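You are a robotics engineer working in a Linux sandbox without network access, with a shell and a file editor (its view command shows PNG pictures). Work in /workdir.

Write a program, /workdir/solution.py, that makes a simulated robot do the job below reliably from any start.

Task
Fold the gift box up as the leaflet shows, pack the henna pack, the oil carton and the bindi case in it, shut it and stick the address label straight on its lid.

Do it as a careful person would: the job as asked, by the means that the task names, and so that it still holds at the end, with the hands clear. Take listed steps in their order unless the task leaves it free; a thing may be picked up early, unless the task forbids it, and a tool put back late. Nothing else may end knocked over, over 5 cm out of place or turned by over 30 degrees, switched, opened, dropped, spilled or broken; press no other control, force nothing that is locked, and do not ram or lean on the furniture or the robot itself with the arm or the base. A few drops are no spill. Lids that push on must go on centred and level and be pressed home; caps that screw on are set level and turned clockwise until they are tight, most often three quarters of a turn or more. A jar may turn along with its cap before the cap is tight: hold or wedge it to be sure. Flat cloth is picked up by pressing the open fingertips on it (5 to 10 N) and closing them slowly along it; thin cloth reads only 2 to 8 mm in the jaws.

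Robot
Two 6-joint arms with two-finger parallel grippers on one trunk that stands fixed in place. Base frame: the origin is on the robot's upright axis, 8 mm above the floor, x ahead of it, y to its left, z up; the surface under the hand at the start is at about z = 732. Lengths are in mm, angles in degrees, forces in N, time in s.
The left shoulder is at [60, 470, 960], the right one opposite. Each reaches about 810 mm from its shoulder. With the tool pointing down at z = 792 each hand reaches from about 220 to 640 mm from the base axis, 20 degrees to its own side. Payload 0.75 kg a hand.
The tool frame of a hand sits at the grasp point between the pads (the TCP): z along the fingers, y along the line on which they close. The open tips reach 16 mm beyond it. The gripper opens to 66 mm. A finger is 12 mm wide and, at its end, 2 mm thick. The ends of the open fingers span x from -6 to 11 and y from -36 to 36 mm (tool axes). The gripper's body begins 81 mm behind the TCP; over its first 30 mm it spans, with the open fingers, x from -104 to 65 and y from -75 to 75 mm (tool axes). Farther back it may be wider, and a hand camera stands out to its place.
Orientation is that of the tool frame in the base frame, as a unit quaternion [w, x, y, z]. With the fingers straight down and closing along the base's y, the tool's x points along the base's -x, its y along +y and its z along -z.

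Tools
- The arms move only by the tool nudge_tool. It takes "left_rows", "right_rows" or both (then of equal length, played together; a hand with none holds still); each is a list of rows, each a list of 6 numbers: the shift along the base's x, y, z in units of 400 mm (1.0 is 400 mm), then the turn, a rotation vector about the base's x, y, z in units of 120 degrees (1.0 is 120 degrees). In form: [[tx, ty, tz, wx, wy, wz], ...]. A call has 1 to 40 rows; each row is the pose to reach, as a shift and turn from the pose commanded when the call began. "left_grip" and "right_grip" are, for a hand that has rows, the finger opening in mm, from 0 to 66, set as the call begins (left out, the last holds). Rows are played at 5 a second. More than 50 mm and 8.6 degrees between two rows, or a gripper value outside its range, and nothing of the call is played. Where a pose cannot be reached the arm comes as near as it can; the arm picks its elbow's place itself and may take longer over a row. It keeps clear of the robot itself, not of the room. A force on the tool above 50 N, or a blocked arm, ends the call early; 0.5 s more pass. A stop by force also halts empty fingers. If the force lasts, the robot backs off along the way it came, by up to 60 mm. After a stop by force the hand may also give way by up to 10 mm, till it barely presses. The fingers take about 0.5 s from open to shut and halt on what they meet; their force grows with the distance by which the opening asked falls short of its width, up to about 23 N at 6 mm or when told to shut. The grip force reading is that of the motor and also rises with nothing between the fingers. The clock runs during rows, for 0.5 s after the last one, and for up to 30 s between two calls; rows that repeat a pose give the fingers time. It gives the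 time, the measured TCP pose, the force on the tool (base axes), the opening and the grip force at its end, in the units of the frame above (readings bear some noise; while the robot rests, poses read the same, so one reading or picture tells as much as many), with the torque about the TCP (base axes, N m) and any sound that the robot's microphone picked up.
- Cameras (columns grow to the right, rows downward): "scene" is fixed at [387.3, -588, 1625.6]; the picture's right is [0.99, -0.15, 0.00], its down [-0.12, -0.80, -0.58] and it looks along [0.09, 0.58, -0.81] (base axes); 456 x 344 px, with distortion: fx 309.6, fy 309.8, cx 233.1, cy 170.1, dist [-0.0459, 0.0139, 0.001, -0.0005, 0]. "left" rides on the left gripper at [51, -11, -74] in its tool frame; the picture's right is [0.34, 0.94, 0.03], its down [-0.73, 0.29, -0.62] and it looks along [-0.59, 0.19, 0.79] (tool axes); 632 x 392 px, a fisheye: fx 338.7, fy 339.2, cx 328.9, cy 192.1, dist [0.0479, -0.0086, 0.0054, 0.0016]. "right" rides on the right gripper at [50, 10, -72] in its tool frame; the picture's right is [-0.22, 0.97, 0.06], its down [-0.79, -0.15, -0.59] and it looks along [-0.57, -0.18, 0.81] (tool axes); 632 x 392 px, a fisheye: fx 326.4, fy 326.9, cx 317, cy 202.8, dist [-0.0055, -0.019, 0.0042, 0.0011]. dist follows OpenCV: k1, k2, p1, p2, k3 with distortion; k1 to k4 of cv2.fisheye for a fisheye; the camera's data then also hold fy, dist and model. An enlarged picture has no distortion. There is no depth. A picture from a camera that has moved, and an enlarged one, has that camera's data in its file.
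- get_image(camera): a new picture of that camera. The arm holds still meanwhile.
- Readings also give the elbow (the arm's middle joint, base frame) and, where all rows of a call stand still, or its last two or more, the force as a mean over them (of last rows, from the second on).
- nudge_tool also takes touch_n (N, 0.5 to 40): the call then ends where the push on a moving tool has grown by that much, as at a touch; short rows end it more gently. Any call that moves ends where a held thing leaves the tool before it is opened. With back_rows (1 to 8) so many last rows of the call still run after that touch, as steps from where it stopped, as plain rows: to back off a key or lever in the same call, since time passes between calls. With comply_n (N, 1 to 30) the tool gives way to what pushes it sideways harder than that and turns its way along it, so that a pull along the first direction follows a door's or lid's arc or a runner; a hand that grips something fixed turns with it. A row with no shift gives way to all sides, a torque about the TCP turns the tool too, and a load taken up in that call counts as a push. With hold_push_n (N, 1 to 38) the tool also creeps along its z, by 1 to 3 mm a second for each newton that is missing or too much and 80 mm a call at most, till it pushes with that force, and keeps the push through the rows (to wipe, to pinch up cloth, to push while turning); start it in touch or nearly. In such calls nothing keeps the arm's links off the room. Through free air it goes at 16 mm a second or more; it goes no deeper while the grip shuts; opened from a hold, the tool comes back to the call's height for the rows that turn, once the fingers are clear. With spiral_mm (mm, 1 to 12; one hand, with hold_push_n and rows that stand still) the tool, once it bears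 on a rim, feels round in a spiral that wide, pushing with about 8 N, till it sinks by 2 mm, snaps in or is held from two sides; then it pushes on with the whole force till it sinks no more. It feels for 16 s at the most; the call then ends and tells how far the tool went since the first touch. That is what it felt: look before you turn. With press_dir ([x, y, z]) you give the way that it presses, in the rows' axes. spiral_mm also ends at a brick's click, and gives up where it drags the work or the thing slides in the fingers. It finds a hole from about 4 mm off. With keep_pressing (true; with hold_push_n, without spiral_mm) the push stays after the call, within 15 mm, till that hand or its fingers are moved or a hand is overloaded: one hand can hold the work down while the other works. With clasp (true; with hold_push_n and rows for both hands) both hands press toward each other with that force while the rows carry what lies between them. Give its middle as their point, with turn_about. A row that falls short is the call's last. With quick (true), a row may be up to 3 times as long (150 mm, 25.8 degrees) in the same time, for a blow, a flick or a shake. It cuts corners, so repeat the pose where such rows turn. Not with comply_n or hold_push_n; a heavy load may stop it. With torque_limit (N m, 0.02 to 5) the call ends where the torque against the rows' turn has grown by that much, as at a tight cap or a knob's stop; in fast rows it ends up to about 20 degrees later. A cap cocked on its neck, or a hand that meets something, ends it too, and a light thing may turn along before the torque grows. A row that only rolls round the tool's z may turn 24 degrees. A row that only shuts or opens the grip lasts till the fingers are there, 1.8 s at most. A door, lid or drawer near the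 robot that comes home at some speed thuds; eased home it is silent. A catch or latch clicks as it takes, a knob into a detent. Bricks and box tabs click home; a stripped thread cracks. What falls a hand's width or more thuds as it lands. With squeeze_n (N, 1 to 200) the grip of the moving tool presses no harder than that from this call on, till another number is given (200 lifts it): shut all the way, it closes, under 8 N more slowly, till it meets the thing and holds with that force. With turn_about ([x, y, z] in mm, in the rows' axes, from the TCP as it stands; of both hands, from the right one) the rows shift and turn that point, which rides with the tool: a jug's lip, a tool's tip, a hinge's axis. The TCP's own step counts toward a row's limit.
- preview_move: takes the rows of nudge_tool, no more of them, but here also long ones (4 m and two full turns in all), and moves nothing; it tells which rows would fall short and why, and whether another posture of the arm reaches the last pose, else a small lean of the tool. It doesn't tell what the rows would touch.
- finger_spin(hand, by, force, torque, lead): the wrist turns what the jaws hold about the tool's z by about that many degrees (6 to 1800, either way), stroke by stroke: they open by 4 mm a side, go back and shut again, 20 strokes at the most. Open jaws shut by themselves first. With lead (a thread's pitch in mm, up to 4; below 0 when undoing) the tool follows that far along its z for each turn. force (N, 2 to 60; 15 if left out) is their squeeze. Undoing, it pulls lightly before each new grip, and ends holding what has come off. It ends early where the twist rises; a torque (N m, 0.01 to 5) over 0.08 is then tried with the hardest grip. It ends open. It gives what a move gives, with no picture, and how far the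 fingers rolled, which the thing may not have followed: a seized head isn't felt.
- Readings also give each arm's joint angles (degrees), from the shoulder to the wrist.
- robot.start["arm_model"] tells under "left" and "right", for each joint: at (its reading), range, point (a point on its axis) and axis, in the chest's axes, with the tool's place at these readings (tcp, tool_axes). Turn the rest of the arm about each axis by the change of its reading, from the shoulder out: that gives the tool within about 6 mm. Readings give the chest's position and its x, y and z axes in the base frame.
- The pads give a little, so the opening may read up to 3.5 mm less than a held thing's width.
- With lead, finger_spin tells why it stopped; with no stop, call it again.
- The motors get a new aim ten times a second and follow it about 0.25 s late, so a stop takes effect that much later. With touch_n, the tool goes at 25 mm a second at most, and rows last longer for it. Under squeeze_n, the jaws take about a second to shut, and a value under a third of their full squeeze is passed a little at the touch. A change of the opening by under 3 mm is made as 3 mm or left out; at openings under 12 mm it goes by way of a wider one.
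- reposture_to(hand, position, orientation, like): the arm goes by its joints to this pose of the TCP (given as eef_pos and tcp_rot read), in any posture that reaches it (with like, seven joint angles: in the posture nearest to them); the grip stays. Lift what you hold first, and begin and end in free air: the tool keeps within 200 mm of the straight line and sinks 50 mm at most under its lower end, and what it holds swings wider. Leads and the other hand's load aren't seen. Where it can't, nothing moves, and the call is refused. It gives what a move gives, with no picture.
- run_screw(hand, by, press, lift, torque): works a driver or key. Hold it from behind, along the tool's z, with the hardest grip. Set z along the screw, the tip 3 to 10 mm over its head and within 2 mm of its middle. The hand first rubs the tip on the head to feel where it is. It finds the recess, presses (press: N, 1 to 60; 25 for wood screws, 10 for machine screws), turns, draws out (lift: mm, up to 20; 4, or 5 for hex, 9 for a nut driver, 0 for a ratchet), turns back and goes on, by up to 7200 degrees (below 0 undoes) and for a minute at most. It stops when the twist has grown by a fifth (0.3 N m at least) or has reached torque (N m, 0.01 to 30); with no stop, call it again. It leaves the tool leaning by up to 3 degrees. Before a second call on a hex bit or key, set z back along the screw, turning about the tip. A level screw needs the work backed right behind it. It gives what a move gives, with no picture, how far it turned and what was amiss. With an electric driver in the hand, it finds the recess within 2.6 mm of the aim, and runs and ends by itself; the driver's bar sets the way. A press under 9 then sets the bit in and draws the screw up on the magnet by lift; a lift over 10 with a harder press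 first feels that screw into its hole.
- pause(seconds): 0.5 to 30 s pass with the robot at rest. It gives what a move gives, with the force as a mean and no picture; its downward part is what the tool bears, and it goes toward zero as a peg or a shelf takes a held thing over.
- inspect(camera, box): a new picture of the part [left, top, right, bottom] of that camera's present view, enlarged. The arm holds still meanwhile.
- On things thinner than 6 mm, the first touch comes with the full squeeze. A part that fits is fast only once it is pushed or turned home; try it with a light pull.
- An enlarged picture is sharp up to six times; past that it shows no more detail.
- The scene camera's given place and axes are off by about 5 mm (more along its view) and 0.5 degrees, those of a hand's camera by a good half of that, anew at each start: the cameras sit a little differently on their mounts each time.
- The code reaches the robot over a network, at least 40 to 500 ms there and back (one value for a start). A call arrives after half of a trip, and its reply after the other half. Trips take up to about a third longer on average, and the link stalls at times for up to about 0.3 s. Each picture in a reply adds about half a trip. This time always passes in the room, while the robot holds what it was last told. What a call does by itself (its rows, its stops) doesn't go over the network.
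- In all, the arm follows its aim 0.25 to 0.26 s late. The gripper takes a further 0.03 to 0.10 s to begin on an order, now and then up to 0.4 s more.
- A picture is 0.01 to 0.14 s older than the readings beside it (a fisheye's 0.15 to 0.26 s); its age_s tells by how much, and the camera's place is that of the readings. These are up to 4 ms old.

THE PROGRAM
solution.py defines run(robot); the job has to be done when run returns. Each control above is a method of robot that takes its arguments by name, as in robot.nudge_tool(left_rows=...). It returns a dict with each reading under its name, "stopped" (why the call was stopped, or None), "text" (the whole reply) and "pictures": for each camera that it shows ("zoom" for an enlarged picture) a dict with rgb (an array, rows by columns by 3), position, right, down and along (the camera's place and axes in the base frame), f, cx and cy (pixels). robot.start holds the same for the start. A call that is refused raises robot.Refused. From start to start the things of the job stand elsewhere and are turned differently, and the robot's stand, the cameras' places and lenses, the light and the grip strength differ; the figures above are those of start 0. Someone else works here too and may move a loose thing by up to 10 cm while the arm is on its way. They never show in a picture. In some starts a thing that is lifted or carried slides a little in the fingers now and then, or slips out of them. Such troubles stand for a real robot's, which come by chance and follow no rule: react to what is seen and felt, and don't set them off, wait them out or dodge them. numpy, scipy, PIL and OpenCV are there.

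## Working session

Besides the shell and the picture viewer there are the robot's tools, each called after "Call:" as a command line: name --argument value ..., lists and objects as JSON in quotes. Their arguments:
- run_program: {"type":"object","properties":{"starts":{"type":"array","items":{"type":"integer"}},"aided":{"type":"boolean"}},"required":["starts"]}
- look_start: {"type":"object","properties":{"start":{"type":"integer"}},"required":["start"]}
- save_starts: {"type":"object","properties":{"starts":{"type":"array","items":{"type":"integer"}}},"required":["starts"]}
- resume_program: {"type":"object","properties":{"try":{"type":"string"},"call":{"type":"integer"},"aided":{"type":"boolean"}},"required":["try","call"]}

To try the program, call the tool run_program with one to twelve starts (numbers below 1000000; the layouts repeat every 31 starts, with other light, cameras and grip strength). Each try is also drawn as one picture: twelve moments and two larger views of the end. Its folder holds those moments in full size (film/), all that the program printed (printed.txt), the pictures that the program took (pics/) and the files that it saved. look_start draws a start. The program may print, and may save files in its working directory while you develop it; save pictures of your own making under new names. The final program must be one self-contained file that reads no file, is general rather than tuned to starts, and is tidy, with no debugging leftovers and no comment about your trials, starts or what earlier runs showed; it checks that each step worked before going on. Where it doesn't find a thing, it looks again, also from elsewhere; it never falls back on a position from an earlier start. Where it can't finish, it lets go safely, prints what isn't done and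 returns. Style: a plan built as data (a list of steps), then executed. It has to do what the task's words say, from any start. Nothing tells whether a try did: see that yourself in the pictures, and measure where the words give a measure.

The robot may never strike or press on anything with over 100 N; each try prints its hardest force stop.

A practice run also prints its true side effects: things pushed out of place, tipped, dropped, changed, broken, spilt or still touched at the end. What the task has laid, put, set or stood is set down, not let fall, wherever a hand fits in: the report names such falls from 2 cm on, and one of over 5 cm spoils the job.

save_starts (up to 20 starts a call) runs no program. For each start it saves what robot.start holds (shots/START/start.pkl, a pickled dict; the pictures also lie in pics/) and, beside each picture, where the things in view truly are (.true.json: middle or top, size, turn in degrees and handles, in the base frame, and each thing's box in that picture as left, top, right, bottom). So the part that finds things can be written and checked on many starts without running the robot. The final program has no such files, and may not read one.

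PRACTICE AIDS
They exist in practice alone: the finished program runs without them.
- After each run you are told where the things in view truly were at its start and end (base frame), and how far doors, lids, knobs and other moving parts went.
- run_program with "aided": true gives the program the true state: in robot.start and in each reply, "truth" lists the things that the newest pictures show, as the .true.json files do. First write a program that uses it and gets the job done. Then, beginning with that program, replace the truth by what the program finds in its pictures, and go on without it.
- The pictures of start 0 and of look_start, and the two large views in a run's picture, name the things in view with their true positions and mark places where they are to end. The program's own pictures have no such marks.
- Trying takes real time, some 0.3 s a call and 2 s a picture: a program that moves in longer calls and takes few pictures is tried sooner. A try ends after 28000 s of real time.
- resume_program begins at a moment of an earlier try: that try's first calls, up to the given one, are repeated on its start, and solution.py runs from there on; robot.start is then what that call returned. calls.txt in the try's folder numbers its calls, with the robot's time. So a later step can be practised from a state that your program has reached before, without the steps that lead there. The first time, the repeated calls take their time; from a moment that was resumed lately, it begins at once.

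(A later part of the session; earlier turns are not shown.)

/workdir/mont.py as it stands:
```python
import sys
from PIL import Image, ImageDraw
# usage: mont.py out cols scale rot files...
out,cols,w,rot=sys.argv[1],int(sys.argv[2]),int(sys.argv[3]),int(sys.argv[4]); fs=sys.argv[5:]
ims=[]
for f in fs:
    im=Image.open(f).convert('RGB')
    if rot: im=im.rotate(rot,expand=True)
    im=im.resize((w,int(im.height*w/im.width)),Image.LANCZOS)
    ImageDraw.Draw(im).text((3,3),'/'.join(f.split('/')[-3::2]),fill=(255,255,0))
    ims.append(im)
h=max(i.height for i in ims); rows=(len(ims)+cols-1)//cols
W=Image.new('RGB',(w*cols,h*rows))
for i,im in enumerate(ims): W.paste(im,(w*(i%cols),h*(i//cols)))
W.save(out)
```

Call:
run_program --starts '[115,116,118,119,121,122,123,131,132,133,134,148]'

```text
start 115: the program ran to its end; ended at 1151 s after 550 calls; force stops 0; side effects: none; picture: runs/123_start115/film.png
truly, at the start (base frame, mm): gift box middle [338.0, -18.0, 745.0], turned -87.0 degrees; henna pack middle [448.0, 392.0, 761.0], turned -153.0 degrees; gift box inside top [342.0, -17.0, 747.0], turned -87.0 degrees; oil carton middle [503.0, 326.0, 763.0], turned 128.0 degrees; bindi case middle [537.0, 249.0, 761.0], turned -19.0 degrees; address label middle [366.0, -395.0, 819.0], turned -92.0 degrees; gift box right outer wall middle [344.0, -132.0, 745.0], turned to -0.0 degrees (shut 90.0, open 0.0); gift box right wall top middle [345.0, -162.0, 745.0], turned to -0.0 degrees (shut 90.0, open 0.0); gift box right front ear middle [267.0, -128.0, 745.0], turned to -0.0 degrees (shut 90.0, open 0.0); gift box right inner wall middle [346.0, -191.0, 745.0], turned to -0.0 degrees (shut 90.0, open 0.0); gift box right back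 ear middle [420.0, -121.0, 745.0], turned to 0.0 degrees (shut 90.0, open 0.0); gift box left inner wall middle [330.0, 156.0, 745.0], turned to -0.0 degrees (shut 90.0, open 0.0); gift box left wall top middle [331.0, 127.0, 745.0], turned to -0.0 degrees (shut 90.0, open 0.0); gift box front wall middle [261.0, -21.0, 745.0], turned to 0.0 degrees (shut 90.0, open 0.0); gift box left back ear middle [410.0, 93.0, 745.0], turned to 0.0 degrees (shut 90.0, open 0.0); gift box back wall middle [416.0, -14.0, 745.0], turned to -0.0 degrees (shut 90.0, open 0.0)
truly, at the end (base frame, mm): gift box middle [496.0, 26.0, 745.0], turned -3.0 degrees; henna pack middle [495.0, 61.0, 755.0], turned -3.0 degrees; gift box inside top [496.0, 30.0, 747.0], turned -3.0 degrees; oil carton middle [535.0, 24.0, 758.0], turned 179.0 degrees; bindi case middle [459.0, 19.0, 755.0], turned -93.0 degrees; address label middle [366.0, -395.0, 819.0], turned -92.0 degrees; label feeder middle [410.0, -396.0, 781.0], turned -92.0 degrees; gift board middle [493.0, 325.0, 748.0], turned 21.0 degrees; gift box left lid wing middle [404.0, 87.0, 849.0], turned to -10.1 degrees (shut 90.0, open 0.0); gift box tuck flap middle [499.0, 76.0, 921.0], turned to -0.0 degrees (shut 90.0, open 0.0); gift box lid middle [499.0, 78.0, 848.0], turned to 1.4 degrees (shut 90.0, open 0.0); gift box left wall top middle [411.0, 32.0, 799.0], turned to 80.4 degrees (shut 90.0, open 0.0); gift box back wall middle [499.0, 78.0, 772.0], turned to 89.5 degrees (shut 90.0, open 0.0); gift box left outer wall middle [408.0, 32.0, 772.0], turned to 89.5 degrees (shut 90.0, open 0.0); gift box right lid wing middle [595.0, 72.0, 849.0], turned to -0.2 degrees (shut 90.0, open 0.0)
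truly, parts that move: gift box right outer wall turns from 90 (shut) to 0 (open) degrees: -0 at the start, -0.8 to 91.4 on the way, 89.5 at the end; gift box right wall top turns from 90 (shut) to 0 (open) degrees: -0 at the start, -0.1 to 98.7 on the way, 92.9 at the end; gift box right front ear turns from 90 (shut) to 0 (open) degrees: -0 at the start, -5.9 to 154.6 on the way, 89.4 at the end; gift box right inner wall turns from 90 (shut) to 0 (open) degrees: -0 at the start, -0.1 to 110.8 on the way, 86.3 at the end; gift box right back ear turns from 90 (shut) to 0 (open) degrees: 0 at the start, -1 to 155.4 on the way, 89.4 at the end; gift box left inner wall turns from 90 (shut) to 0 (open) degrees: -0 at the start, -0 to 111.8 on the way, 98.7 at the end; gift box left wall top turns from 90 (shut) to 0 (open) degrees: -0 at the start, -0.5 to 98.4 on the way, 80.4 at the end; gift box front wall turns from 90 (shut) to 0 (open) degrees: 0 at the start, 0 to 137.5 on the way, 90 at the end
Could not bend the lid's wings: the box does not look as it should. Not done: bend the lid's wings; crease the lid's left wing; crease the lid's right wing; bend the tuck flap; shut the lid; peel the label off its feeder; stick the label on the lid.

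start 116: the program ran to its end; ended at 1702 s after 692 calls; force stops 0; side effects: none; picture: runs/123_start116/film.png
truly, at the start (base frame, mm): gift box middle [299.0, 25.0, 747.0], turned -91.0 degrees; henna pack middle [538.0, 309.0, 761.0], turned 143.0 degrees; gift box inside top [303.0, 25.0, 748.0], turned -91.0 degrees; oil carton middle [456.0, 299.0, 764.0], turned 128.0 degrees; bindi case middle [379.0, 245.0, 762.0], turned -65.0 degrees; address label middle [371.0, -414.0, 820.0], turned -90.0 degrees; gift box right back ear middle [374.0, -83.0, 747.0], turned to 0.0 degrees (shut 90.0, open 0.0); gift box right outer wall middle [298.0, -90.0, 747.0], turned to -0.0 degrees (shut 90.0, open 0.0); gift box right wall top middle [297.0, -120.0, 747.0], turned to -0.0 degrees (shut 90.0, open 0.0); gift box right inner wall middle [297.0, -149.0, 747.0], turned to -0.0 degrees (shut 90.0, open 0.0); gift box back wall middle [377.0, 24.0, 747.0], turned to -0.0 degrees (shut 90.0, open 0.0); gift box right lid wing middle [453.0, -73.0, 747.0], turned to 0.0 degrees (shut 90.0, open 0.0); gift box right front ear middle [221.0, -82.0, 747.0], turned to -0.0 degrees (shut 90.0, open 0.0); gift box lid middle [453.0, 23.0, 747.0], turned to -0.0 degrees (shut 90.0, open 0.0); gift box front wall middle [221.0, 25.0, 747.0], turned to 0.0 degrees (shut 90.0, open 0.0); gift box left inner wall middle [300.0, 199.0, 747.0], turned to -0.0 degrees (shut 90.0, open 0.0)
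truly, at the end (base frame, mm): address label middle [373.0, -5.0, 799.0], turned -91.0 degrees; label feeder middle [415.0, -414.0, 783.0], turned -90.0 degrees; gift board middle [465.0, 277.0, 749.0], turned -72.0 degrees; gift box right wall top middle [371.0, -89.0, 799.0], turned to 94.7 degrees (shut 90.0, open 0.0); gift box left wall top middle [375.0, 81.0, 800.0], turned to 87.4 degrees (shut 90.0, open 0.0); gift box right outer wall middle [371.0, -92.0, 773.0], turned to 89.5 degrees (shut 90.0, open 0.0); gift box left outer wall middle [375.0, 85.0, 773.0], turned to 89.5 degrees (shut 90.0, open 0.0); gift box right inner wall middle [371.0, -85.0, 773.0], turned to 84.5 degrees (shut 90.0, open 0.0); gift box right lid wing middle [372.0, -81.0, 778.0], turned to 89.6 degrees (shut 90.0, open 0.0); gift box left inner wall middle [375.0, 78.0, 774.0], turned to 91.9 degrees (shut 90.0, open 0.0); gift box lid middle [374.0, -4.0, 797.0], turned to 91.5 degrees (shut 90.0, open 0.0)
truly, parts that move: gift box right back ear turns from 90 (shut) to 0 (open) degrees: 0 at the start, -1.1 to 151.2 on the way, 89.4 at the end; gift box right outer wall turns from 90 (shut) to 0 (open) degrees: -0 at the start, -0 to 91.2 on the way, 89.5 at the end; gift box right wall top turns from 90 (shut) to 0 (open) degrees: -0 at the start, -0 to 98.5 on the way, 94.7 at the end; gift box right inner wall turns from 90 (shut) to 0 (open) degrees: -0 at the start, -0 to 109.8 on the way, 84.5 at the end; gift box back wall turns from 90 (shut) to 0 (open) degrees: -0 at the start, -0 to 111.3 on the way, 91.1 at the end; gift box right lid wing turns from 90 (shut) to 0 (open) degrees: 0 at the start, -1.2 to 150.6 on the way, 89.6 at the end; gift box right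 front ear turns from 90 (shut) to 0 (open) degrees: -0 at the start, -5.3 to 158.3 on the way, 89.4 at the end; gift box lid turns from 90 (shut) to 0 (open) degrees: -0 at the start, -2.3 to 91.5 on the way, 91.5 at the end
The box is folded, packed, shut and labelled.

start 118: the program ran to its end; ended at 1594 s after 757 calls; force stops 0; side effects: none; picture: runs/123_start118/film.png
truly, at the start (base frame, mm): gift box middle [395.0, 28.0, 737.0], turned -70.0 degrees; henna pack middle [385.0, 317.0, 752.0], turned 1.0 degrees; gift box inside top [399.0, 29.0, 739.0], turned -70.0 degrees; oil carton middle [388.0, 394.0, 754.0], turned 112.0 degrees; bindi case middle [410.0, 483.0, 751.0], turned -5.0 degrees; address label middle [478.0, -308.0, 811.0], turned -66.0 degrees; gift board middle [397.0, 401.0, 739.0], turned 169.0 degrees; gift box front wall middle [322.0, 1.0, 737.0], turned to 0.0 degrees (shut 90.0, open 0.0); gift box right front ear middle [360.0, -99.0, 737.0], turned to -0.0 degrees (shut 90.0, open 0.0); gift box left inner wall middle [335.0, 191.0, 737.0], turned to -0.0 degrees (shut 90.0, open 0.0); gift box right outer wall middle [435.0, -80.0, 737.0], turned to -0.0 degrees (shut 90.0, open 0.0); gift box right wall top middle [445.0, -108.0, 737.0], turned to -0.0 degrees (shut 90.0, open 0.0); gift box left wall top middle [345.0, 164.0, 737.0], turned to -0.0 degrees (shut 90.0, open 0.0); gift box right inner wall middle [455.0, -135.0, 737.0], turned to -0.0 degrees (shut 90.0, open 0.0); gift box left front ear middle [286.0, 102.0, 737.0], turned to -0.0 degrees (shut 90.0, open 0.0); gift box back wall middle [468.0, 55.0, 737.0], turned to -0.0 degrees (shut 90.0, open 0.0)
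truly, at the end (base frame, mm): gift box inside top [377.0, -2.0, 739.0], turned -94.0 degrees; address label middle [373.0, -2.0, 790.0], turned -94.0 degrees; gift board middle [396.0, 401.0, 739.0], turned 169.0 degrees; label feeder middle [518.0, -290.0, 773.0], turned -66.0 degrees; gift box right wall top middle [367.0, -87.0, 791.0], turned to 81.3 degrees (shut 90.0, open 0.0); gift box left wall top middle [379.0, 83.0, 790.0], turned to 94.8 degrees (shut 90.0, open 0.0); gift box right outer wall middle [367.0, -90.0, 764.0], turned to 89.5 degrees (shut 90.0, open 0.0); gift box left outer wall middle [379.0, 86.0, 764.0], turned to 89.5 degrees (shut 90.0, open 0.0); gift box right inner wall middle [367.0, -83.0, 765.0], turned to 97.8 degrees (shut 90.0, open 0.0); gift box left inner wall middle [379.0, 79.0, 764.0], turned to 84.4 degrees (shut 90.0, open 0.0); gift box left lid wing middle [379.0, 75.0, 769.0], turned to 88.8 degrees (shut 90.0, open 0.0); gift box lid middle [374.0, -2.0, 788.0], turned to 91.5 degrees (shut 90.0, open 0.0)
truly, parts that move: gift box front wall turns from 90 (shut) to 0 (open) degrees: 0 at the start, 0 to 137.9 on the way, 89.3 at the end; gift box right front ear turns from 90 (shut) to 0 (open) degrees: -0 at the start, -6.7 to 162.5 on the way, 89.4 at the end; gift box left inner wall turns from 90 (shut) to 0 (open) degrees: -0 at the start, -0.1 to 110.4 on the way, 84.4 at the end; gift box right outer wall turns from 90 (shut) to 0 (open) degrees: -0 at the start, -1.8 to 92.8 on the way, 89.5 at the end; gift box right wall top turns from 90 (shut) to 0 (open) degrees: -0 at the start, -0.5 to 90.4 on the way, 81.3 at the end; gift box left wall top turns from 90 (shut) to 0 (open) degrees: -0 at the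 start, -0 to 99.1 on the way, 94.8 at the end; gift box right inner wall turns from 90 (shut) to 0 (open) degrees: -0 at the start, -0.1 to 111.8 on the way, 97.8 at the end; gift box left front ear turns from 90 (shut) to 0 (open) degrees: -0 at the start, -6.7 to 158 on the way, 89.5 at the end
The box is folded, packed, shut and labelled.

start 119: the program ran to its end; ended at 1594 s after 744 calls; force stops 0; side effects: none; picture: runs/123_start119/film.png
truly, at the start (base frame, mm): gift box middle [333.0, -7.0, 744.0], turned -83.0 degrees; henna pack middle [343.0, 313.0, 759.0], turned -70.0 degrees; gift box inside top [337.0, -6.0, 745.0], turned -83.0 degrees; oil carton middle [418.0, 336.0, 763.0], turned -152.0 degrees; bindi case middle [521.0, 361.0, 759.0], turned -138.0 degrees; address label middle [377.0, -329.0, 818.0], turned -110.0 degrees; gift box left inner wall middle [310.0, 166.0, 744.0], turned to -0.0 degrees (shut 90.0, open 0.0); gift box left wall top middle [314.0, 137.0, 744.0], turned to -0.0 degrees (shut 90.0, open 0.0); gift box left outer wall middle [318.0, 107.0, 744.0], turned to -0.0 degrees (shut 90.0, open 0.0); gift board middle [433.0, 339.0, 747.0], turned 103.0 degrees; gift box left back ear middle [395.0, 109.0, 744.0], turned to 0.0 degrees (shut 90.0, open 0.0); gift box right outer wall middle [347.0, -121.0, 744.0], turned to -0.0 degrees (shut 90.0, open 0.0); gift box left front ear middle [243.0, 90.0, 744.0], turned to -0.0 degrees (shut 90.0, open 0.0); gift box left lid wing middle [474.0, 108.0, 744.0], turned to 0.0 degrees (shut 90.0, open 0.0); gift box right wall top middle [351.0, -150.0, 744.0], turned to -0.0 degrees (shut 90.0, open 0.0); gift box right back ear middle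 [422.0, -103.0, 744.0], turned to 0.0 degrees (shut 90.0, open 0.0)
truly, at the end (base frame, mm): address label middle [389.0, 5.0, 797.0], turned -92.0 degrees; label feeder middle [418.0, -344.0, 780.0], turned -110.0 degrees; gift board middle [433.0, 339.0, 747.0], turned 103.0 degrees; gift box left wall top middle [389.0, 88.0, 797.0], turned to 83.5 degrees (shut 90.0, open 0.0); gift box right wall top middle [384.0, -82.0, 797.0], turned to 94.8 degrees (shut 90.0, open 0.0); gift box left outer wall middle [389.0, 92.0, 771.0], turned to 89.5 degrees (shut 90.0, open 0.0); gift box right outer wall middle [384.0, -85.0, 771.0], turned to 89.5 degrees (shut 90.0, open 0.0); gift box left inner wall middle [389.0, 85.0, 772.0], turned to 95.6 degrees (shut 90.0, open 0.0); gift box right inner wall middle [384.0, -78.0, 771.0], turned to 84.4 degrees (shut 90.0, open 0.0); gift box right lid wing middle [385.0, -74.0, 776.0], turned to 88.8 degrees (shut 90.0, open 0.0); gift box lid middle [387.0, 3.0, 795.0], turned to 91.5 degrees (shut 90.0, open 0.0)
truly, parts that move: gift box left inner wall turns from 90 (shut) to 0 (open) degrees: -0 at the start, -0 to 110.9 on the way, 95.6 at the end; gift box left wall top turns from 90 (shut) to 0 (open) degrees: -0 at the start, -0.5 to 98.7 on the way, 83.5 at the end; gift box left outer wall turns from 90 (shut) to 0 (open) degrees: -0 at the start, -0 to 90.5 on the way, 89.5 at the end; gift box left back ear turns from 90 (shut) to 0 (open) degrees: 0 at the start, -4.9 to 149.7 on the way, 89.4 at the end; gift box right outer wall turns from 90 (shut) to 0 (open) degrees: -0 at the start, -0 to 91.7 on the way, 89.5 at the end; gift box left front ear turns from 90 (shut) to 0 (open) degrees: -0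 at the start, -6.9 to 162.8 on the way, 89.5 at the end; gift box left lid wing turns from 90 (shut) to 0 (open) degrees: 0 at the start, -12.9 to 145.3 on the way, 88.8 at the end; gift box right wall top turns from 90 (shut) to 0 (open) degrees: -0 at the start, -0.1 to 99.2 on the way, 94.8 at the end
The box is folded, packed, shut and labelled.

start 121: the program ran to its end; ended at 1656 s after 711 calls; force stops 1, the hardest at 50 N; side effects: none; picture: runs/123_start121/film.png
truly, at the start (base frame, mm): gift box middle [379.0, -63.0, 735.0], turned -45.0 degrees; henna pack middle [534.0, 266.0, 751.0], turned 18.0 degrees; gift box inside top [382.0, -60.0, 737.0], turned -45.0 degrees; oil carton middle [508.0, 361.0, 753.0], turned -66.0 degrees; bindi case middle [540.0, 429.0, 750.0], turned -88.0 degrees; address label middle [425.0, -343.0, 809.0], turned -92.0 degrees; gift box front wall middle [324.0, -117.0, 735.0], turned to 0.0 degrees (shut 90.0, open 0.0); gift box right front ear middle [400.0, -193.0, 735.0], turned to -0.0 degrees (shut 90.0, open 0.0); gift box left front ear middle [249.0, -40.0, 735.0], turned to -0.0 degrees (shut 90.0, open 0.0); gift box right outer wall middle [460.0, -144.0, 735.0], turned to -0.0 degrees (shut 90.0, open 0.0); gift box left outer wall middle [298.0, 19.0, 735.0], turned to -0.0 degrees (shut 90.0, open 0.0); gift box back wall middle [435.0, -8.0, 735.0], turned to -0.0 degrees (shut 90.0, open 0.0); gift box right wall top middle [481.0, -166.0, 735.0], turned to -0.0 degrees (shut 90.0, open 0.0); gift box left wall top middle [277.0, 40.0, 735.0], turned to -0.0 degrees (shut 90.0, open 0.0); gift box right back ear middle [509.0, -85.0, 735.0], turned to 0.0 degrees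 (shut 90.0, open 0.0); gift box left back ear middle [358.0, 68.0, 735.0], turned to 0.0 degrees (shut 90.0, open 0.0)
truly, at the end (base frame, mm): address label middle [389.0, 25.0, 788.0], turned -91.0 degrees; label feeder middle [468.0, -344.0, 771.0], turned -92.0 degrees; gift board middle [526.0, 349.0, 738.0], turned 178.0 degrees; gift box left wall top middle [388.0, 112.0, 788.0], turned to 94.5 degrees (shut 90.0, open 0.0); gift box left outer wall middle [388.0, 115.0, 762.0], turned to 89.5 degrees (shut 90.0, open 0.0); gift box left inner wall middle [389.0, 108.0, 762.0], turned to 84.7 degrees (shut 90.0, open 0.0); gift box right wall top middle [390.0, -59.0, 788.0], turned to 92.5 degrees (shut 90.0, open 0.0); gift box right outer wall middle [390.0, -62.0, 762.0], turned to 89.5 degrees (shut 90.0, open 0.0); gift box right inner wall middle [390.0, -55.0, 762.0], turned to 86.7 degrees (shut 90.0, open 0.0); gift box right lid wing middle [391.0, -51.0, 767.0], turned to 88.8 degrees (shut 90.0, open 0.0); gift box lid middle [390.0, 26.0, 786.0], turned to 91.5 degrees (shut 90.0, open 0.0); gift box front wall middle [338.0, 26.0, 762.0], turned to 89.3 degrees (shut 90.0, open 0.0); gift box tuck flap middle [341.0, 26.0, 761.0], turned to 88.0 degrees (shut 90.0, open 0.0)
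truly, parts that move: gift box front wall turns from 90 (shut) to 0 (open) degrees: 0 at the start, 0 to 137.3 on the way, 89.3 at the end; gift box right front ear turns from 90 (shut) to 0 (open) degrees: -0 at the start, -5.6 to 161.3 on the way, 89.4 at the end; gift box left front ear turns from 90 (shut) to 0 (open) degrees: -0 at the start, -5.6 to 154.1 on the way, 89.4 at the end; gift box right outer wall turns from 90 (shut) to 0 (open) degrees: -0 at the start, -1.2 to 91.3 on the way, 89.5 at the end; gift box left outer wall turns from 90 (shut) to 0 (open) degrees: -0 at the start, -0.1 to 90.5 on the way, 89.5 at the end; gift box back wall turns from 90 (shut) to 0 (open) degrees: -0 at the start, -0 to 110.9 on the way, 91.2 at the end; gift box right wall top turns from 90 (shut) to 0 (open) degrees: -0 at the start, -0.6 to 98.6 on the way, 92.5 at the end; gift box left wall top turns from 90 (shut) to 0 (open) degrees: -0 at the start, -0.4 to 98.9 on the way, 94.5 at the end
Trouble at 'raise the front wall': a hand ran into something.
The box is folded, packed, shut and labelled.

start 122: the program ran to its end; ended at 1655 s after 771 calls; force stops 0; side effects: none; picture: runs/123_start122/film.png
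truly, at the start (base frame, mm): gift box middle [298.0, 33.0, 742.0], turned -35.0 degrees; henna pack middle [384.0, 481.0, 757.0], turned 138.0 degrees; gift box inside top [300.0, 37.0, 743.0], turned -35.0 degrees; oil carton middle [340.0, 431.0, 759.0], turned 17.0 degrees; bindi case middle [290.0, 383.0, 756.0], turned -24.0 degrees; address label middle [407.0, -298.0, 815.0], turned -51.0 degrees; gift box front wall middle [253.0, -30.0, 742.0], turned to 0.0 degrees (shut 90.0, open 0.0); gift box back wall middle [343.0, 97.0, 742.0], turned to -0.0 degrees (shut 90.0, open 0.0); gift box right outer wall middle [392.0, -33.0, 742.0], turned to -0.0 degrees (shut 90.0, open 0.0); gift box left outer wall middle [204.0, 100.0, 742.0], turned to -0.0 degrees (shut 90.0, open 0.0); gift box right front ear middle [341.0, -91.0, 742.0], turned to -0.0 degrees (shut 90.0, open 0.0); gift box left front ear middle [166.0, 33.0, 742.0], turned to -0.0 degrees (shut 90.0, open 0.0); gift box right back ear middle [430.0, 34.0, 742.0], turned to 0.0 degrees (shut 90.0, open 0.0); gift box left back ear middle [255.0, 158.0, 742.0], turned to 0.0 degrees (shut 90.0, open 0.0); gift box right wall top middle [416.0, -51.0, 742.0], turned to -0.0 degrees (shut 90.0, open 0.0); gift box left wall top middle [180.0, 117.0, 742.0], turned to -0.0 degrees (shut 90.0, open 0.0)
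truly, at the end (base frame, mm): address label middle [388.0, -5.0, 794.0], turned -90.0 degrees; gift board middle [325.0, 431.0, 744.0], turned -50.0 degrees; label feeder middle [441.0, -270.0, 778.0], turned -51.0 degrees; gift box left wall top middle [387.0, 83.0, 795.0], turned to 90.2 degrees (shut 90.0, open 0.0); gift box right wall top middle [387.0, -88.0, 795.0], turned to 84.1 degrees (shut 90.0, open 0.0); gift box left outer wall middle [387.0, 86.0, 768.0], turned to 89.5 degrees (shut 90.0, open 0.0); gift box right outer wall middle [387.0, -91.0, 768.0], turned to 89.5 degrees (shut 90.0, open 0.0); gift box left inner wall middle [387.0, 79.0, 769.0], turned to 89.0 degrees (shut 90.0, open 0.0); gift box right inner wall middle [387.0, -84.0, 770.0], turned to 95.1 degrees (shut 90.0, open 0.0); gift box right lid wing middle [388.0, -80.0, 773.0], turned to 88.8 degrees (shut 90.0, open 0.0); gift box lid middle [388.0, -3.0, 792.0], turned to 91.5 degrees (shut 90.0, open 0.0)
truly, parts that move: gift box front wall turns from 90 (shut) to 0 (open) degrees: 0 at the start, 0 to 135.7 on the way, 89.3 at the end; gift box back wall turns from 90 (shut) to 0 (open) degrees: -0 at the start, -0 to 112 on the way, 91.2 at the end; gift box right outer wall turns from 90 (shut) to 0 (open) degrees: -0 at the start, -0 to 91.4 on the way, 89.5 at the end; gift box left outer wall turns from 90 (shut) to 0 (open) degrees: -0 at the start, -0 to 90.5 on the way, 89.5 at the end; gift box right front ear turns from 90 (shut) to 0 (open) degrees: -0 at the start, -2.5 to 158.4 on the way, 89.4 at the end; gift box left front ear turns from 90 (shut) to 0 (open) degrees: -0 at the start, -2.5 to 157.3 on the way, 89.4 at the end; gift box right back ear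 turns from 90 (shut) to 0 (open) degrees: 0 at the start, -5.6 to 150.3 on the way, 89.4 at the end; gift box left back ear turns from 90 (shut) to 0 (open) degrees: 0 at the start, -1 to 152.4 on the way, 89.4 at the end
Trouble at 'raise the front wall': the fingertip slid over the card.
The box is folded, packed, shut and labelled.

start 123: the program ran to its end; ended at 1558 s after 691 calls; force stops 0; side effects: none; picture: runs/123_start123/film.png
truly, at the start (base frame, mm): gift box middle [366.0, -70.0, 751.0], turned -100.0 degrees; henna pack middle [472.0, 287.0, 766.0], turned 14.0 degrees; gift box inside top [370.0, -71.0, 752.0], turned -100.0 degrees; oil carton middle [442.0, 353.0, 768.0], turned -123.0 degrees; bindi case middle [399.0, 449.0, 766.0], turned -83.0 degrees; address label middle [446.0, -357.0, 824.0], turned -70.0 degrees; gift box front wall middle [290.0, -57.0, 751.0], turned to 0.0 degrees (shut 90.0, open 0.0); gift box back wall middle [443.0, -83.0, 751.0], turned to -0.0 degrees (shut 90.0, open 0.0); gift box left outer wall middle [386.0, 43.0, 751.0], turned to -0.0 degrees (shut 90.0, open 0.0); gift box left front ear middle [309.0, 49.0, 751.0], turned to -0.0 degrees (shut 90.0, open 0.0); gift box right outer wall middle [347.0, -183.0, 751.0], turned to -0.0 degrees (shut 90.0, open 0.0); gift box right front ear middle [273.0, -163.0, 751.0], turned to -0.0 degrees (shut 90.0, open 0.0); gift box left wall top middle [391.0, 73.0, 751.0], turned to -0.0 degrees (shut 90.0, open 0.0); gift box left back ear middle [460.0, 23.0, 751.0], turned to 0.0 degrees (shut 90.0, open 0.0); gift box right back ear middle [424.0, -189.0, 751.0], turned to 0.0 degrees (shut 90.0, open 0.0); gift box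 right wall top middle [342.0, -213.0, 751.0], turned to -0.0 degrees (shut 90.0, open 0.0)
truly, at the end (base frame, mm): gift box inside top [384.0, 4.0, 752.0], turned -91.0 degrees; address label middle [382.0, 4.0, 803.0], turned -91.0 degrees; gift board middle [433.0, 364.0, 753.0], turned -163.0 degrees; label feeder middle [487.0, -342.0, 787.0], turned -70.0 degrees; gift box left wall top middle [381.0, 89.0, 804.0], turned to 93.7 degrees (shut 90.0, open 0.0); gift box right wall top middle [379.0, -82.0, 803.0], turned to 94.8 degrees (shut 90.0, open 0.0); gift box left outer wall middle [381.0, 92.0, 777.0], turned to 89.5 degrees (shut 90.0, open 0.0); gift box left inner wall middle [381.0, 85.0, 778.0], turned to 85.5 degrees (shut 90.0, open 0.0); gift box right outer wall middle [379.0, -85.0, 777.0], turned to 89.5 degrees (shut 90.0, open 0.0); gift box right inner wall middle [379.0, -78.0, 777.0], turned to 84.4 degrees (shut 90.0, open 0.0); gift box right lid wing middle [380.0, -74.0, 782.0], turned to 88.8 degrees (shut 90.0, open 0.0); gift box lid middle [380.0, 4.0, 801.0], turned to 91.5 degrees (shut 90.0, open 0.0); gift box front wall middle [328.0, 4.0, 777.0], turned to 89.3 degrees (shut 90.0, open 0.0); gift box tuck flap middle [331.0, 4.0, 776.0], turned to 88.0 degrees (shut 90.0, open 0.0)
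truly, parts that move: gift box front wall turns from 90 (shut) to 0 (open) degrees: 0 at the start, 0 to 136.8 on the way, 89.3 at the end; gift box back wall turns from 90 (shut) to 0 (open) degrees: -0 at the start, -0 to 108.1 on the way, 91.2 at the end; gift box left outer wall turns from 90 (shut) to 0 (open) degrees: -0 at the start, -0.5 to 90.6 on the way, 89.5 at the end; gift box left front ear turns from 90 (shut) to 0 (open) degrees: -0 at the start, -4.6 to 155.2 on the way, 89.4 at the end; gift box right outer wall turns from 90 (shut) to 0 (open) degrees: -0 at the start, -0 to 91 on the way, 89.5 at the end; gift box right front ear turns from 90 (shut) to 0 (open) degrees: -0 at the start, -4.6 to 154.4 on the way, 89.4 at the end; gift box left wall top turns from 90 (shut) to 0 (open) degrees: -0 at the start, -0.6 to 99.4 on the way, 93.7 at the end; gift box left back ear turns from 90 (shut) to 0 (open) degrees: 0 at the start, -5.2 to 155.1 on the way, 89.4 at the end
The box is folded, packed, shut and labelled.

start 131: the program ran to its end; ended at 1536 s after 688 calls; force stops 0; side effects: none; picture: runs/123_start131/film.png
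truly, at the start (base frame, mm): gift box middle [372.0, -31.0, 738.0], turned -73.0 degrees; henna pack middle [600.0, 404.0, 753.0], turned 4.0 degrees; gift box inside top [376.0, -30.0, 739.0], turned -73.0 degrees; oil carton middle [557.0, 334.0, 755.0], turned -29.0 degrees; bindi case middle [582.0, 258.0, 752.0], turned 45.0 degrees; address label middle [297.0, -369.0, 811.0], turned -123.0 degrees; gift box front wall middle [298.0, -54.0, 738.0], turned to 0.0 degrees (shut 90.0, open 0.0); gift box left inner wall middle [321.0, 135.0, 738.0], turned to -0.0 degrees (shut 90.0, open 0.0); gift box left front ear middle [267.0, 49.0, 738.0], turned to -0.0 degrees (shut 90.0, open 0.0); gift box right front ear middle [331.0, -156.0, 738.0], turned to -0.0 degrees (shut 90.0, open 0.0); gift box left wall top middle [329.0, 107.0, 738.0], turned to -0.0 degrees (shut 90.0, open 0.0); gift box left outer wall middle [338.0, 79.0, 738.0], turned to -0.0 degrees (shut 90.0, open 0.0); gift box left back ear middle [413.0, 94.0, 738.0], turned to 0.0 degrees (shut 90.0, open 0.0); gift box right outer wall middle [406.0, -141.0, 738.0], turned to -0.0 degrees (shut 90.0, open 0.0); gift board middle [583.0, 331.0, 740.0], turned -14.0 degrees; gift box back wall middle [447.0, -8.0, 738.0], turned to -0.0 degrees (shut 90.0, open 0.0)
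truly, at the end (base frame, mm): address label middle [390.0, 5.0, 790.0], turned -93.0 degrees; label feeder middle [334.0, -393.0, 774.0], turned -123.0 degrees; gift box left wall top middle [393.0, 89.0, 791.0], turned to 84.4 degrees (shut 90.0, open 0.0); gift board middle [583.0, 331.0, 740.0], turned -14.0 degrees; gift box right wall top middle [384.0, -81.0, 791.0], turned to 90.1 degrees (shut 90.0, open 0.0); gift box left outer wall middle [393.0, 92.0, 764.0], turned to 89.5 degrees (shut 90.0, open 0.0); gift box right outer wall middle [384.0, -85.0, 764.0], turned to 89.5 degrees (shut 90.0, open 0.0); gift box left inner wall middle [393.0, 85.0, 766.0], turned to 94.8 degrees (shut 90.0, open 0.0); gift box left lid wing middle [393.0, 81.0, 769.0], turned to 88.8 degrees (shut 90.0, open 0.0); gift box right inner wall middle [384.0, -78.0, 765.0], turned to 89.1 degrees (shut 90.0, open 0.0); gift box right lid wing middle [385.0, -74.0, 769.0], turned to 88.8 degrees (shut 90.0, open 0.0); gift box lid middle [389.0, 4.0, 788.0], turned to 91.5 degrees (shut 90.0, open 0.0)
truly, parts that move: gift box front wall turns from 90 (shut) to 0 (open) degrees: 0 at the start, 0 to 135.9 on the way, 89.3 at the end; gift box left inner wall turns from 90 (shut) to 0 (open) degrees: -0 at the start, -0 to 112.7 on the way, 94.8 at the end; gift box left front ear turns from 90 (shut) to 0 (open) degrees: -0 at the start, -2.8 to 151.6 on the way, 89.4 at the end; gift box right front ear turns from 90 (shut) to 0 (open) degrees: -0 at the start, -2.8 to 162.4 on the way, 89.4 at the end; gift box left wall top turns from 90 (shut) to 0 (open) degrees: -0 at the start, -0 to 98.9 on the way, 84.4 at the end; gift box left outer wall turns from 90 (shut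) to 0 (open) degrees: -0 at the start, -0 to 90.5 on the way, 89.5 at the end; gift box left back ear turns from 90 (shut) to 0 (open) degrees: 0 at the start, -1.2 to 155.7 on the way, 89.4 at the end; gift box right outer wall turns from 90 (shut) to 0 (open) degrees: -0 at the start, -0.7 to 91.6 on the way, 89.5 at the end
The box is folded, packed, shut and labelled.

start 132: the program ran to its end; ended at 1647 s after 727 calls; force stops 0; side effects: none; picture: runs/123_start132/film.png
truly, at the start (base frame, mm): gift box middle [335.0, 2.0, 751.0], turned -88.0 degrees; henna pack middle [397.0, 277.0, 766.0], turned -52.0 degrees; gift box inside top [339.0, 2.0, 752.0], turned -88.0 degrees; oil carton middle [489.0, 335.0, 768.0], turned 27.0 degrees; bindi case middle [554.0, 380.0, 765.0], turned 37.0 degrees; address label middle [341.0, -351.0, 825.0], turned -93.0 degrees; gift box right outer wall middle [339.0, -113.0, 751.0], turned to -0.0 degrees (shut 90.0, open 0.0); gift box back wall middle [413.0, 4.0, 751.0], turned to -0.0 degrees (shut 90.0, open 0.0); gift box right back ear middle [415.0, -103.0, 751.0], turned to 0.0 degrees (shut 90.0, open 0.0); gift box front wall middle [257.0, -1.0, 751.0], turned to 0.0 degrees (shut 90.0, open 0.0); gift box right wall top middle [340.0, -143.0, 751.0], turned to -0.0 degrees (shut 90.0, open 0.0); gift box right front ear middle [262.0, -108.0, 751.0], turned to -0.0 degrees (shut 90.0, open 0.0); gift box right inner wall middle [341.0, -172.0, 751.0], turned to -0.0 degrees (shut 90.0, open 0.0); gift box left inner wall middle [330.0, 175.0, 751.0], turned to -0.0 degrees (shut 90.0, open 0.0); gift box lid middle [489.0, 7.0, 751.0], turned to -0.0 degrees (shut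 90.0, open 0.0); gift box right lid wing middle [493.0, -90.0, 751.0], turned to 0.0 degrees (shut 90.0, open 0.0)
truly, at the end (base frame, mm): address label middle [376.0, 11.0, 803.0], turned -93.0 degrees; label feeder middle [385.0, -353.0, 787.0], turned -93.0 degrees; gift board middle [478.0, 345.0, 753.0], turned 132.0 degrees; gift box left wall top middle [379.0, 94.0, 804.0], turned to 89.2 degrees (shut 90.0, open 0.0); gift box right wall top middle [368.0, -76.0, 804.0], turned to 94.8 degrees (shut 90.0, open 0.0); gift box left outer wall middle [379.0, 98.0, 778.0], turned to 89.5 degrees (shut 90.0, open 0.0); gift box left lid wing middle [379.0, 87.0, 782.0], turned to 88.8 degrees (shut 90.0, open 0.0); gift box right outer wall middle [368.0, -79.0, 778.0], turned to 89.5 degrees (shut 90.0, open 0.0); gift box right inner wall middle [368.0, -72.0, 778.0], turned to 84.4 degrees (shut 90.0, open 0.0); gift box lid middle [374.0, 9.0, 802.0], turned to 91.5 degrees (shut 90.0, open 0.0); gift box front wall middle [322.0, 13.0, 777.0], turned to 89.3 degrees (shut 90.0, open 0.0); gift box tuck flap middle [325.0, 12.0, 776.0], turned to 88.0 degrees (shut 90.0, open 0.0)
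truly, parts that move: gift box right outer wall turns from 90 (shut) to 0 (open) degrees: -0 at the start, -0 to 91.4 on the way, 89.5 at the end; gift box back wall turns from 90 (shut) to 0 (open) degrees: -0 at the start, -0 to 109.3 on the way, 91.2 at the end; gift box right back ear turns from 90 (shut) to 0 (open) degrees: 0 at the start, -4.8 to 150.6 on the way, 89.4 at the end; gift box front wall turns from 90 (shut) to 0 (open) degrees: 0 at the start, 0 to 138.5 on the way, 89.3 at the end; gift box right wall top turns from 90 (shut) to 0 (open) degrees: -0 at the start, -0.6 to 98.9 on the way, 94.8 at the end; gift box right front ear turns from 90 (shut) to 0 (open) degrees: -0 at the start, -8.1 to 162 on the way, 89.5 at the end; gift box right inner wall turns from 90 (shut) to 0 (open) degrees: -0 at the start, -0 to 110.1 on the way, 84.4 at the end; gift box left inner wall turns from 90 (shut) to 0 (open) degrees: -0 at the start, -0.2 to 109.8 on the way, 90 at the end
The box is folded, packed, shut and labelled.

start 133: the program ran to its end; ended at 1464 s after 674 calls; force stops 0; side effects: none; picture: runs/123_start133/film.png
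truly, at the start (base frame, mm): gift box middle [356.0, 79.0, 750.0], turned -119.0 degrees; henna pack middle [260.0, 308.0, 765.0], turned -14.0 degrees; gift box inside top [360.0, 77.0, 752.0], turned -119.0 degrees; oil carton middle [314.0, 393.0, 767.0], turned -103.0 degrees; bindi case middle [326.0, 472.0, 764.0], turned -25.0 degrees; address label middle [417.0, -300.0, 824.0], turned -65.0 degrees; gift box right outer wall middle [301.0, -22.0, 750.0], turned to -0.0 degrees (shut 90.0, open 0.0); gift box right back ear middle [372.0, -52.0, 750.0], turned to 0.0 degrees (shut 90.0, open 0.0); gift box back wall middle [425.0, 42.0, 750.0], turned to -0.0 degrees (shut 90.0, open 0.0); gift box right wall top middle [287.0, -48.0, 750.0], turned to -0.0 degrees (shut 90.0, open 0.0); gift box right front ear middle [238.0, 22.0, 750.0], turned to -0.0 degrees (shut 90.0, open 0.0); gift box right inner wall middle [273.0, -74.0, 750.0], turned to 0.0 degrees (shut 90.0, open 0.0); gift box front wall middle [288.0, 116.0, 750.0], turned to 0.0 degrees (shut 90.0, open 0.0); gift box right lid wing middle [446.0, -80.0, 750.0], turned to 0.0 degrees (shut 90.0, open 0.0); gift box lid middle [492.0, 5.0, 750.0], turned to -0.0 degrees (shut 90.0, open 0.0); gift box left back ear middle [475.0, 136.0, 750.0], turned to 0.0 degrees (shut 90.0, open 0.0)
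truly, at the end (base frame, mm): address label middle [384.0, 1.0, 803.0], turned -87.0 degrees; gift board middle [287.0, 398.0, 752.0], turned 172.0 degrees; label feeder middle [457.0, -281.0, 786.0], turned -65.0 degrees; gift box right wall top middle [387.0, -85.0, 803.0], turned to 94.8 degrees (shut 90.0, open 0.0); gift box left wall top middle [376.0, 85.0, 803.0], turned to 94.8 degrees (shut 90.0, open 0.0); gift box right outer wall middle [387.0, -89.0, 777.0], turned to 89.5 degrees (shut 90.0, open 0.0); gift box right inner wall middle [387.0, -82.0, 777.0], turned to 84.4 degrees (shut 90.0, open 0.0); gift box right lid wing middle [387.0, -78.0, 782.0], turned to 88.8 degrees (shut 90.0, open 0.0); gift box left outer wall middle [376.0, 88.0, 777.0], turned to 89.5 degrees (shut 90.0, open 0.0); gift box left inner wall middle [377.0, 81.0, 777.0], turned to 84.4 degrees (shut 90.0, open 0.0); gift box left lid wing middle [378.0, 76.0, 782.0], turned to 90.2 degrees (shut 90.0, open 0.0); gift box lid middle [382.0, 0.0, 801.0], turned to 91.5 degrees (shut 90.0, open 0.0); gift box front wall middle [330.0, -4.0, 776.0], turned to 89.3 degrees (shut 90.0, open 0.0); gift box tuck flap middle [333.0, -3.0, 776.0], turned to 88.0 degrees (shut 90.0, open 0.0)
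truly, parts that move: gift box right outer wall turns from 90 (shut) to 0 (open) degrees: -0 at the start, -0 to 91.5 on the way, 89.5 at the end; gift box right back ear turns from 90 (shut) to 0 (open) degrees: 0 at the start, -4.9 to 150.5 on the way, 89.4 at the end; gift box back wall turns from 90 (shut) to 0 (open) degrees: -0 at the start, -0 to 110.8 on the way, 91.2 at the end; gift box right wall top turns from 90 (shut) to 0 (open) degrees: -0 at the start, -0.5 to 99.1 on the way, 94.8 at the end; gift box right front ear turns from 90 (shut) to 0 (open) degrees: -0 at the start, -5.1 to 161.9 on the way, 89.4 at the end; gift box right inner wall turns from 90 (shut) to 0 (open) degrees: 0 at the start, 0 to 110.8 on the way, 84.4 at the end; gift box front wall turns from 90 (shut) to 0 (open) degrees: 0 at the start, 0 to 137.1 on the way, 89.3 at the end; gift box right lid wing turns from 90 (shut) to 0 (open) degrees: 0 at the start, -18.3 to 148.8 on the way, 88.8 at the end
The box is folded, packed, shut and labelled.

start 134: the program ran to its end; ended at 1722 s after 702 calls; force stops 0; side effects: none; picture: runs/123_start134/film.png
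truly, at the start (base frame, mm): gift box middle [300.0, -40.0, 746.0], turned -97.0 degrees; henna pack middle [500.0, 186.0, 762.0], turned -12.0 degrees; gift box inside top [304.0, -41.0, 748.0], turned -97.0 degrees; oil carton middle [502.0, 261.0, 764.0], turned -129.0 degrees; bindi case middle [542.0, 363.0, 761.0], turned 74.0 degrees; address label middle [340.0, -368.0, 820.0], turned -106.0 degrees; gift box right back ear middle [364.0, -156.0, 746.0], turned to 0.0 degrees (shut 90.0, open 0.0); gift box right lid wing middle [443.0, -154.0, 746.0], turned to 0.0 degrees (shut 90.0, open 0.0); gift box back wall middle [378.0, -49.0, 746.0], turned to -0.0 degrees (shut 90.0, open 0.0); gift box right outer wall middle [287.0, -154.0, 746.0], turned to -0.0 degrees (shut 90.0, open 0.0); gift box lid middle [454.0, -58.0, 746.0], turned to -0.0 degrees (shut 90.0, open 0.0); gift box right wall top middle [284.0, -184.0, 746.0], turned to -0.0 degrees (shut 90.0, open 0.0); gift box right inner wall middle [280.0, -213.0, 746.0], turned to -0.0 degrees (shut 90.0, open 0.0); gift box tuck flap middle [526.0, -66.0, 746.0], turned to -0.0 degrees (shut 90.0, open 0.0); gift box right front ear middle [212.0, -138.0, 746.0], turned to -0.0 degrees (shut 90.0, open 0.0); gift box left lid wing middle [465.0, 37.0, 746.0], turned to 0.0 degrees (shut 90.0, open 0.0)
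truly, at the end (base frame, mm): address label middle [377.0, -3.0, 799.0], turned -91.0 degrees; label feeder middle [382.0, -380.0, 782.0], turned -106.0 degrees; gift board middle [522.0, 283.0, 749.0], turned 163.0 degrees; gift box right wall top middle [378.0, -87.0, 800.0], turned to 84.5 degrees (shut 90.0, open 0.0); gift box left wall top middle [378.0, 84.0, 799.0], turned to 94.0 degrees (shut 90.0, open 0.0); gift box right outer wall middle [378.0, -90.0, 773.0], turned to 89.5 degrees (shut 90.0, open 0.0); gift box left outer wall middle [377.0, 87.0, 773.0], turned to 89.5 degrees (shut 90.0, open 0.0); gift box right inner wall middle [378.0, -83.0, 774.0], turned to 94.7 degrees (shut 90.0, open 0.0); gift box right lid wing middle [379.0, -79.0, 778.0], turned to 88.8 degrees (shut 90.0, open 0.0); gift box left inner wall middle [378.0, 80.0, 773.0], turned to 85.2 degrees (shut 90.0, open 0.0); gift box lid middle [378.0, -1.0, 797.0], turned to 91.5 degrees (shut 90.0, open 0.0)
truly, parts that move: gift box right back ear turns from 90 (shut) to 0 (open) degrees: 0 at the start, -1 to 153.6 on the way, 89.4 at the end; gift box right lid wing turns from 90 (shut) to 0 (open) degrees: 0 at the start, -0.5 to 144.7 on the way, 88.8 at the end; gift box back wall turns from 90 (shut) to 0 (open) degrees: -0 at the start, -0 to 110.5 on the way, 91.2 at the end; gift box right outer wall turns from 90 (shut) to 0 (open) degrees: -0 at the start, -0 to 91.1 on the way, 89.5 at the end; gift box lid turns from 90 (shut) to 0 (open) degrees: -0 at the start, -3.2 to 91.5 on the way, 91.5 at the end; gift box right wall top turns from 90 (shut) to 0 (open) degrees: -0 at the start, -0 to 98.4 on the way, 84.5 at the end; gift box right inner wall turns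 from 90 (shut) to 0 (open) degrees: -0 at the start, -0 to 111.4 on the way, 94.7 at the end; gift box tuck flap turns from 90 (shut) to 0 (open) degrees: -0 at the start, -0.2 to 116.3 on the way, 88 at the end
The box is folded, packed, shut and labelled.

start 148: the program ran to its end; ended at 1674 s after 786 calls; force stops 0; side effects: none; picture: runs/123_start148/film.png
truly, at the start (base frame, mm): gift box middle [281.0, 26.0, 737.0], turned -84.0 degrees; henna pack middle [400.0, 220.0, 753.0], turned -1.0 degrees; gift box inside top [285.0, 26.0, 739.0], turned -84.0 degrees; oil carton middle [406.0, 306.0, 755.0], turned -24.0 degrees; bindi case middle [411.0, 381.0, 752.0], turned -44.0 degrees; address label middle [242.0, -374.0, 811.0], turned -79.0 degrees; gift box right back ear middle [367.0, -73.0, 737.0], turned to 0.0 degrees (shut 90.0, open 0.0); gift box right outer wall middle [292.0, -88.0, 737.0], turned to -0.0 degrees (shut 90.0, open 0.0); gift box right wall top middle [295.0, -118.0, 737.0], turned to -0.0 degrees (shut 90.0, open 0.0); gift box right lid wing middle [444.0, -55.0, 737.0], turned to 0.0 degrees (shut 90.0, open 0.0); gift box right inner wall middle [298.0, -147.0, 737.0], turned to -0.0 degrees (shut 90.0, open 0.0); gift box back wall middle [359.0, 34.0, 737.0], turned to -0.0 degrees (shut 90.0, open 0.0); gift box right front ear middle [215.0, -88.0, 737.0], turned to -0.0 degrees (shut 90.0, open 0.0); gift box lid middle [434.0, 41.0, 737.0], turned to -0.0 degrees (shut 90.0, open 0.0); gift box front wall middle [203.0, 19.0, 737.0], turned to 0.0 degrees (shut 90.0, open 0.0); gift board middle [404.0, 321.0, 740.0], turned -175.0 degrees
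truly, at the end (base frame, mm): address label middle [380.0, 5.0, 790.0], turned -92.0 degrees; label feeder middle [315.0, -359.0, 773.0], turned -69.0 degrees; gift board middle [429.0, 345.0, 740.0], turned -164.0 degrees; gift box left wall top middle [383.0, 87.0, 790.0], turned to 91.1 degrees (shut 90.0, open 0.0); gift box right wall top middle [378.0, -83.0, 791.0], turned to 90.0 degrees (shut 90.0, open 0.0); gift box left outer wall middle [383.0, 91.0, 764.0], turned to 89.5 degrees (shut 90.0, open 0.0); gift box right outer wall middle [378.0, -86.0, 764.0], turned to 89.5 degrees (shut 90.0, open 0.0); gift box left inner wall middle [383.0, 83.0, 765.0], turned to 88.2 degrees (shut 90.0, open 0.0); gift box right inner wall middle [378.0, -79.0, 765.0], turned to 89.2 degrees (shut 90.0, open 0.0); gift box right lid wing middle [379.0, -75.0, 769.0], turned to 88.8 degrees (shut 90.0, open 0.0); gift box lid middle [381.0, 2.0, 788.0], turned to 91.5 degrees (shut 90.0, open 0.0)
truly, parts that move: gift box right back ear turns from 90 (shut) to 0 (open) degrees: 0 at the start, -1 to 148.8 on the way, 89.4 at the end; gift box right outer wall turns from 90 (shut) to 0 (open) degrees: -0 at the start, -1.8 to 91.5 on the way, 89.5 at the end; gift box right wall top turns from 90 (shut) to 0 (open) degrees: -0 at the start, -0.2 to 97.8 on the way, 90 at the end; gift box right lid wing turns from 90 (shut) to 0 (open) degrees: 0 at the start, -1.3 to 147 on the way, 88.8 at the end; gift box right inner wall turns from 90 (shut) to 0 (open) degrees: -0 at the start, -0 to 110.7 on the way, 89.2 at the end; gift box back wall turns from 90 (shut) to 0 (open) degrees: -0 at the start, -0 to 108.9 on the way, 91.2 at the end; gift box right front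 ear turns from 90 (shut) to 0 (open) degrees: -0 at the start, -5.2 to 160.9 on the way, 89.4 at the end; gift box lid turns from 90 (shut) to 0 (open) degrees: -0 at the start, -2.8 to 91.5 on the way, 91.5 at the end
The box is folded, packed, shut and labelled.
```

```bash
cd /workdir; ls runs/123_start115/pics | grep png | tail -16 | tr '\n' ' '; echo; tail -48 runs/123_start115/calls.txt | awk '{printf "%s %s %s; ",$1,$2,substr($4,1,3)}'; echo; ls runs/123_start148/pics | grep png | sed -n 24,60p | tr '\n' ' '; P=runs/123_start115/pics; python3 mont.py /tmp/m.png 4 400 0 $(ls $P/*.png | tail -7) $(ls runs/123_start115/film/*.png | tail -1)
```

```text
525_left.png 528_left.png 531_left.png 534_left.png 537_left.png 545_right.png 555_left.png 556_right.png 558_right.png 563_left.png 564_right.png 566_right.png 593_left.png 594_right.png 596_right.png 599_left.png 
503 1027.8 nud; 504 1029.7 nud; 505 1030.5 nud; 506 1031.5 nud; 507 1031.7 get; 508 1031.8 get; 509 1035.1 nud; 510 1035.2 get; 511 1038.3 nud; 512 1041.1 nud; 513 1042.1 nud; 514 1043.5 nud; 515 1045.1 nud; 516 1046.7 nud; 517 1048.1 nud; 518 1049.7 nud; 519 1055.8 nud; 520 1067.4 pau; 521 1071.3 nud; 522 1077.3 nud; 523 1089.0 pau; 524 1092.8 nud; 525 1094.4 nud; 526 1096.0 nud; 527 1100.0 nud; 528 1101.9 nud; 529 1103.9 nud; 530 1108.0 nud; 531 1109.0 nud; 532 1110.2 nud; 533 1111.4 nud; 534 1113.5 nud; 535 1113.6 get; 536 1113.8 get; 537 1117.0 nud; 538 1117.2 get; 539 1120.2 nud; 540 1125.5 nud; 541 1125.7 get; 542 1128.7 nud; 543 1133.6 nud; 544 1134.6 nud; 545 1136.2 nud; 546 1137.3 nud; 547 1138.3 nud; 548 1139.9 nud; 549 1145.6 nud; 550 1151.2 nud; 
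055_right.png 060_left.png 062_left.png 066_left.png 069_left.png 073_left.png 076_right.png 079_right.png 082_right.png 086_right.png 091_left.png 092_right.png 095_left.png 109_left.png 110_right.png 112_right.png 116_left.png 122_left.png 123_right.png 125_left.png 140_left.png 141_right.png 143_right.png 148_left.png 149_right.png 152_right.png 166_left.png 167_right.png 169_right.png 187_left.png 188_right.png 190_right.png 207_left.png 208_right.png 210_right.png 224_left.png 225_right.png 
```

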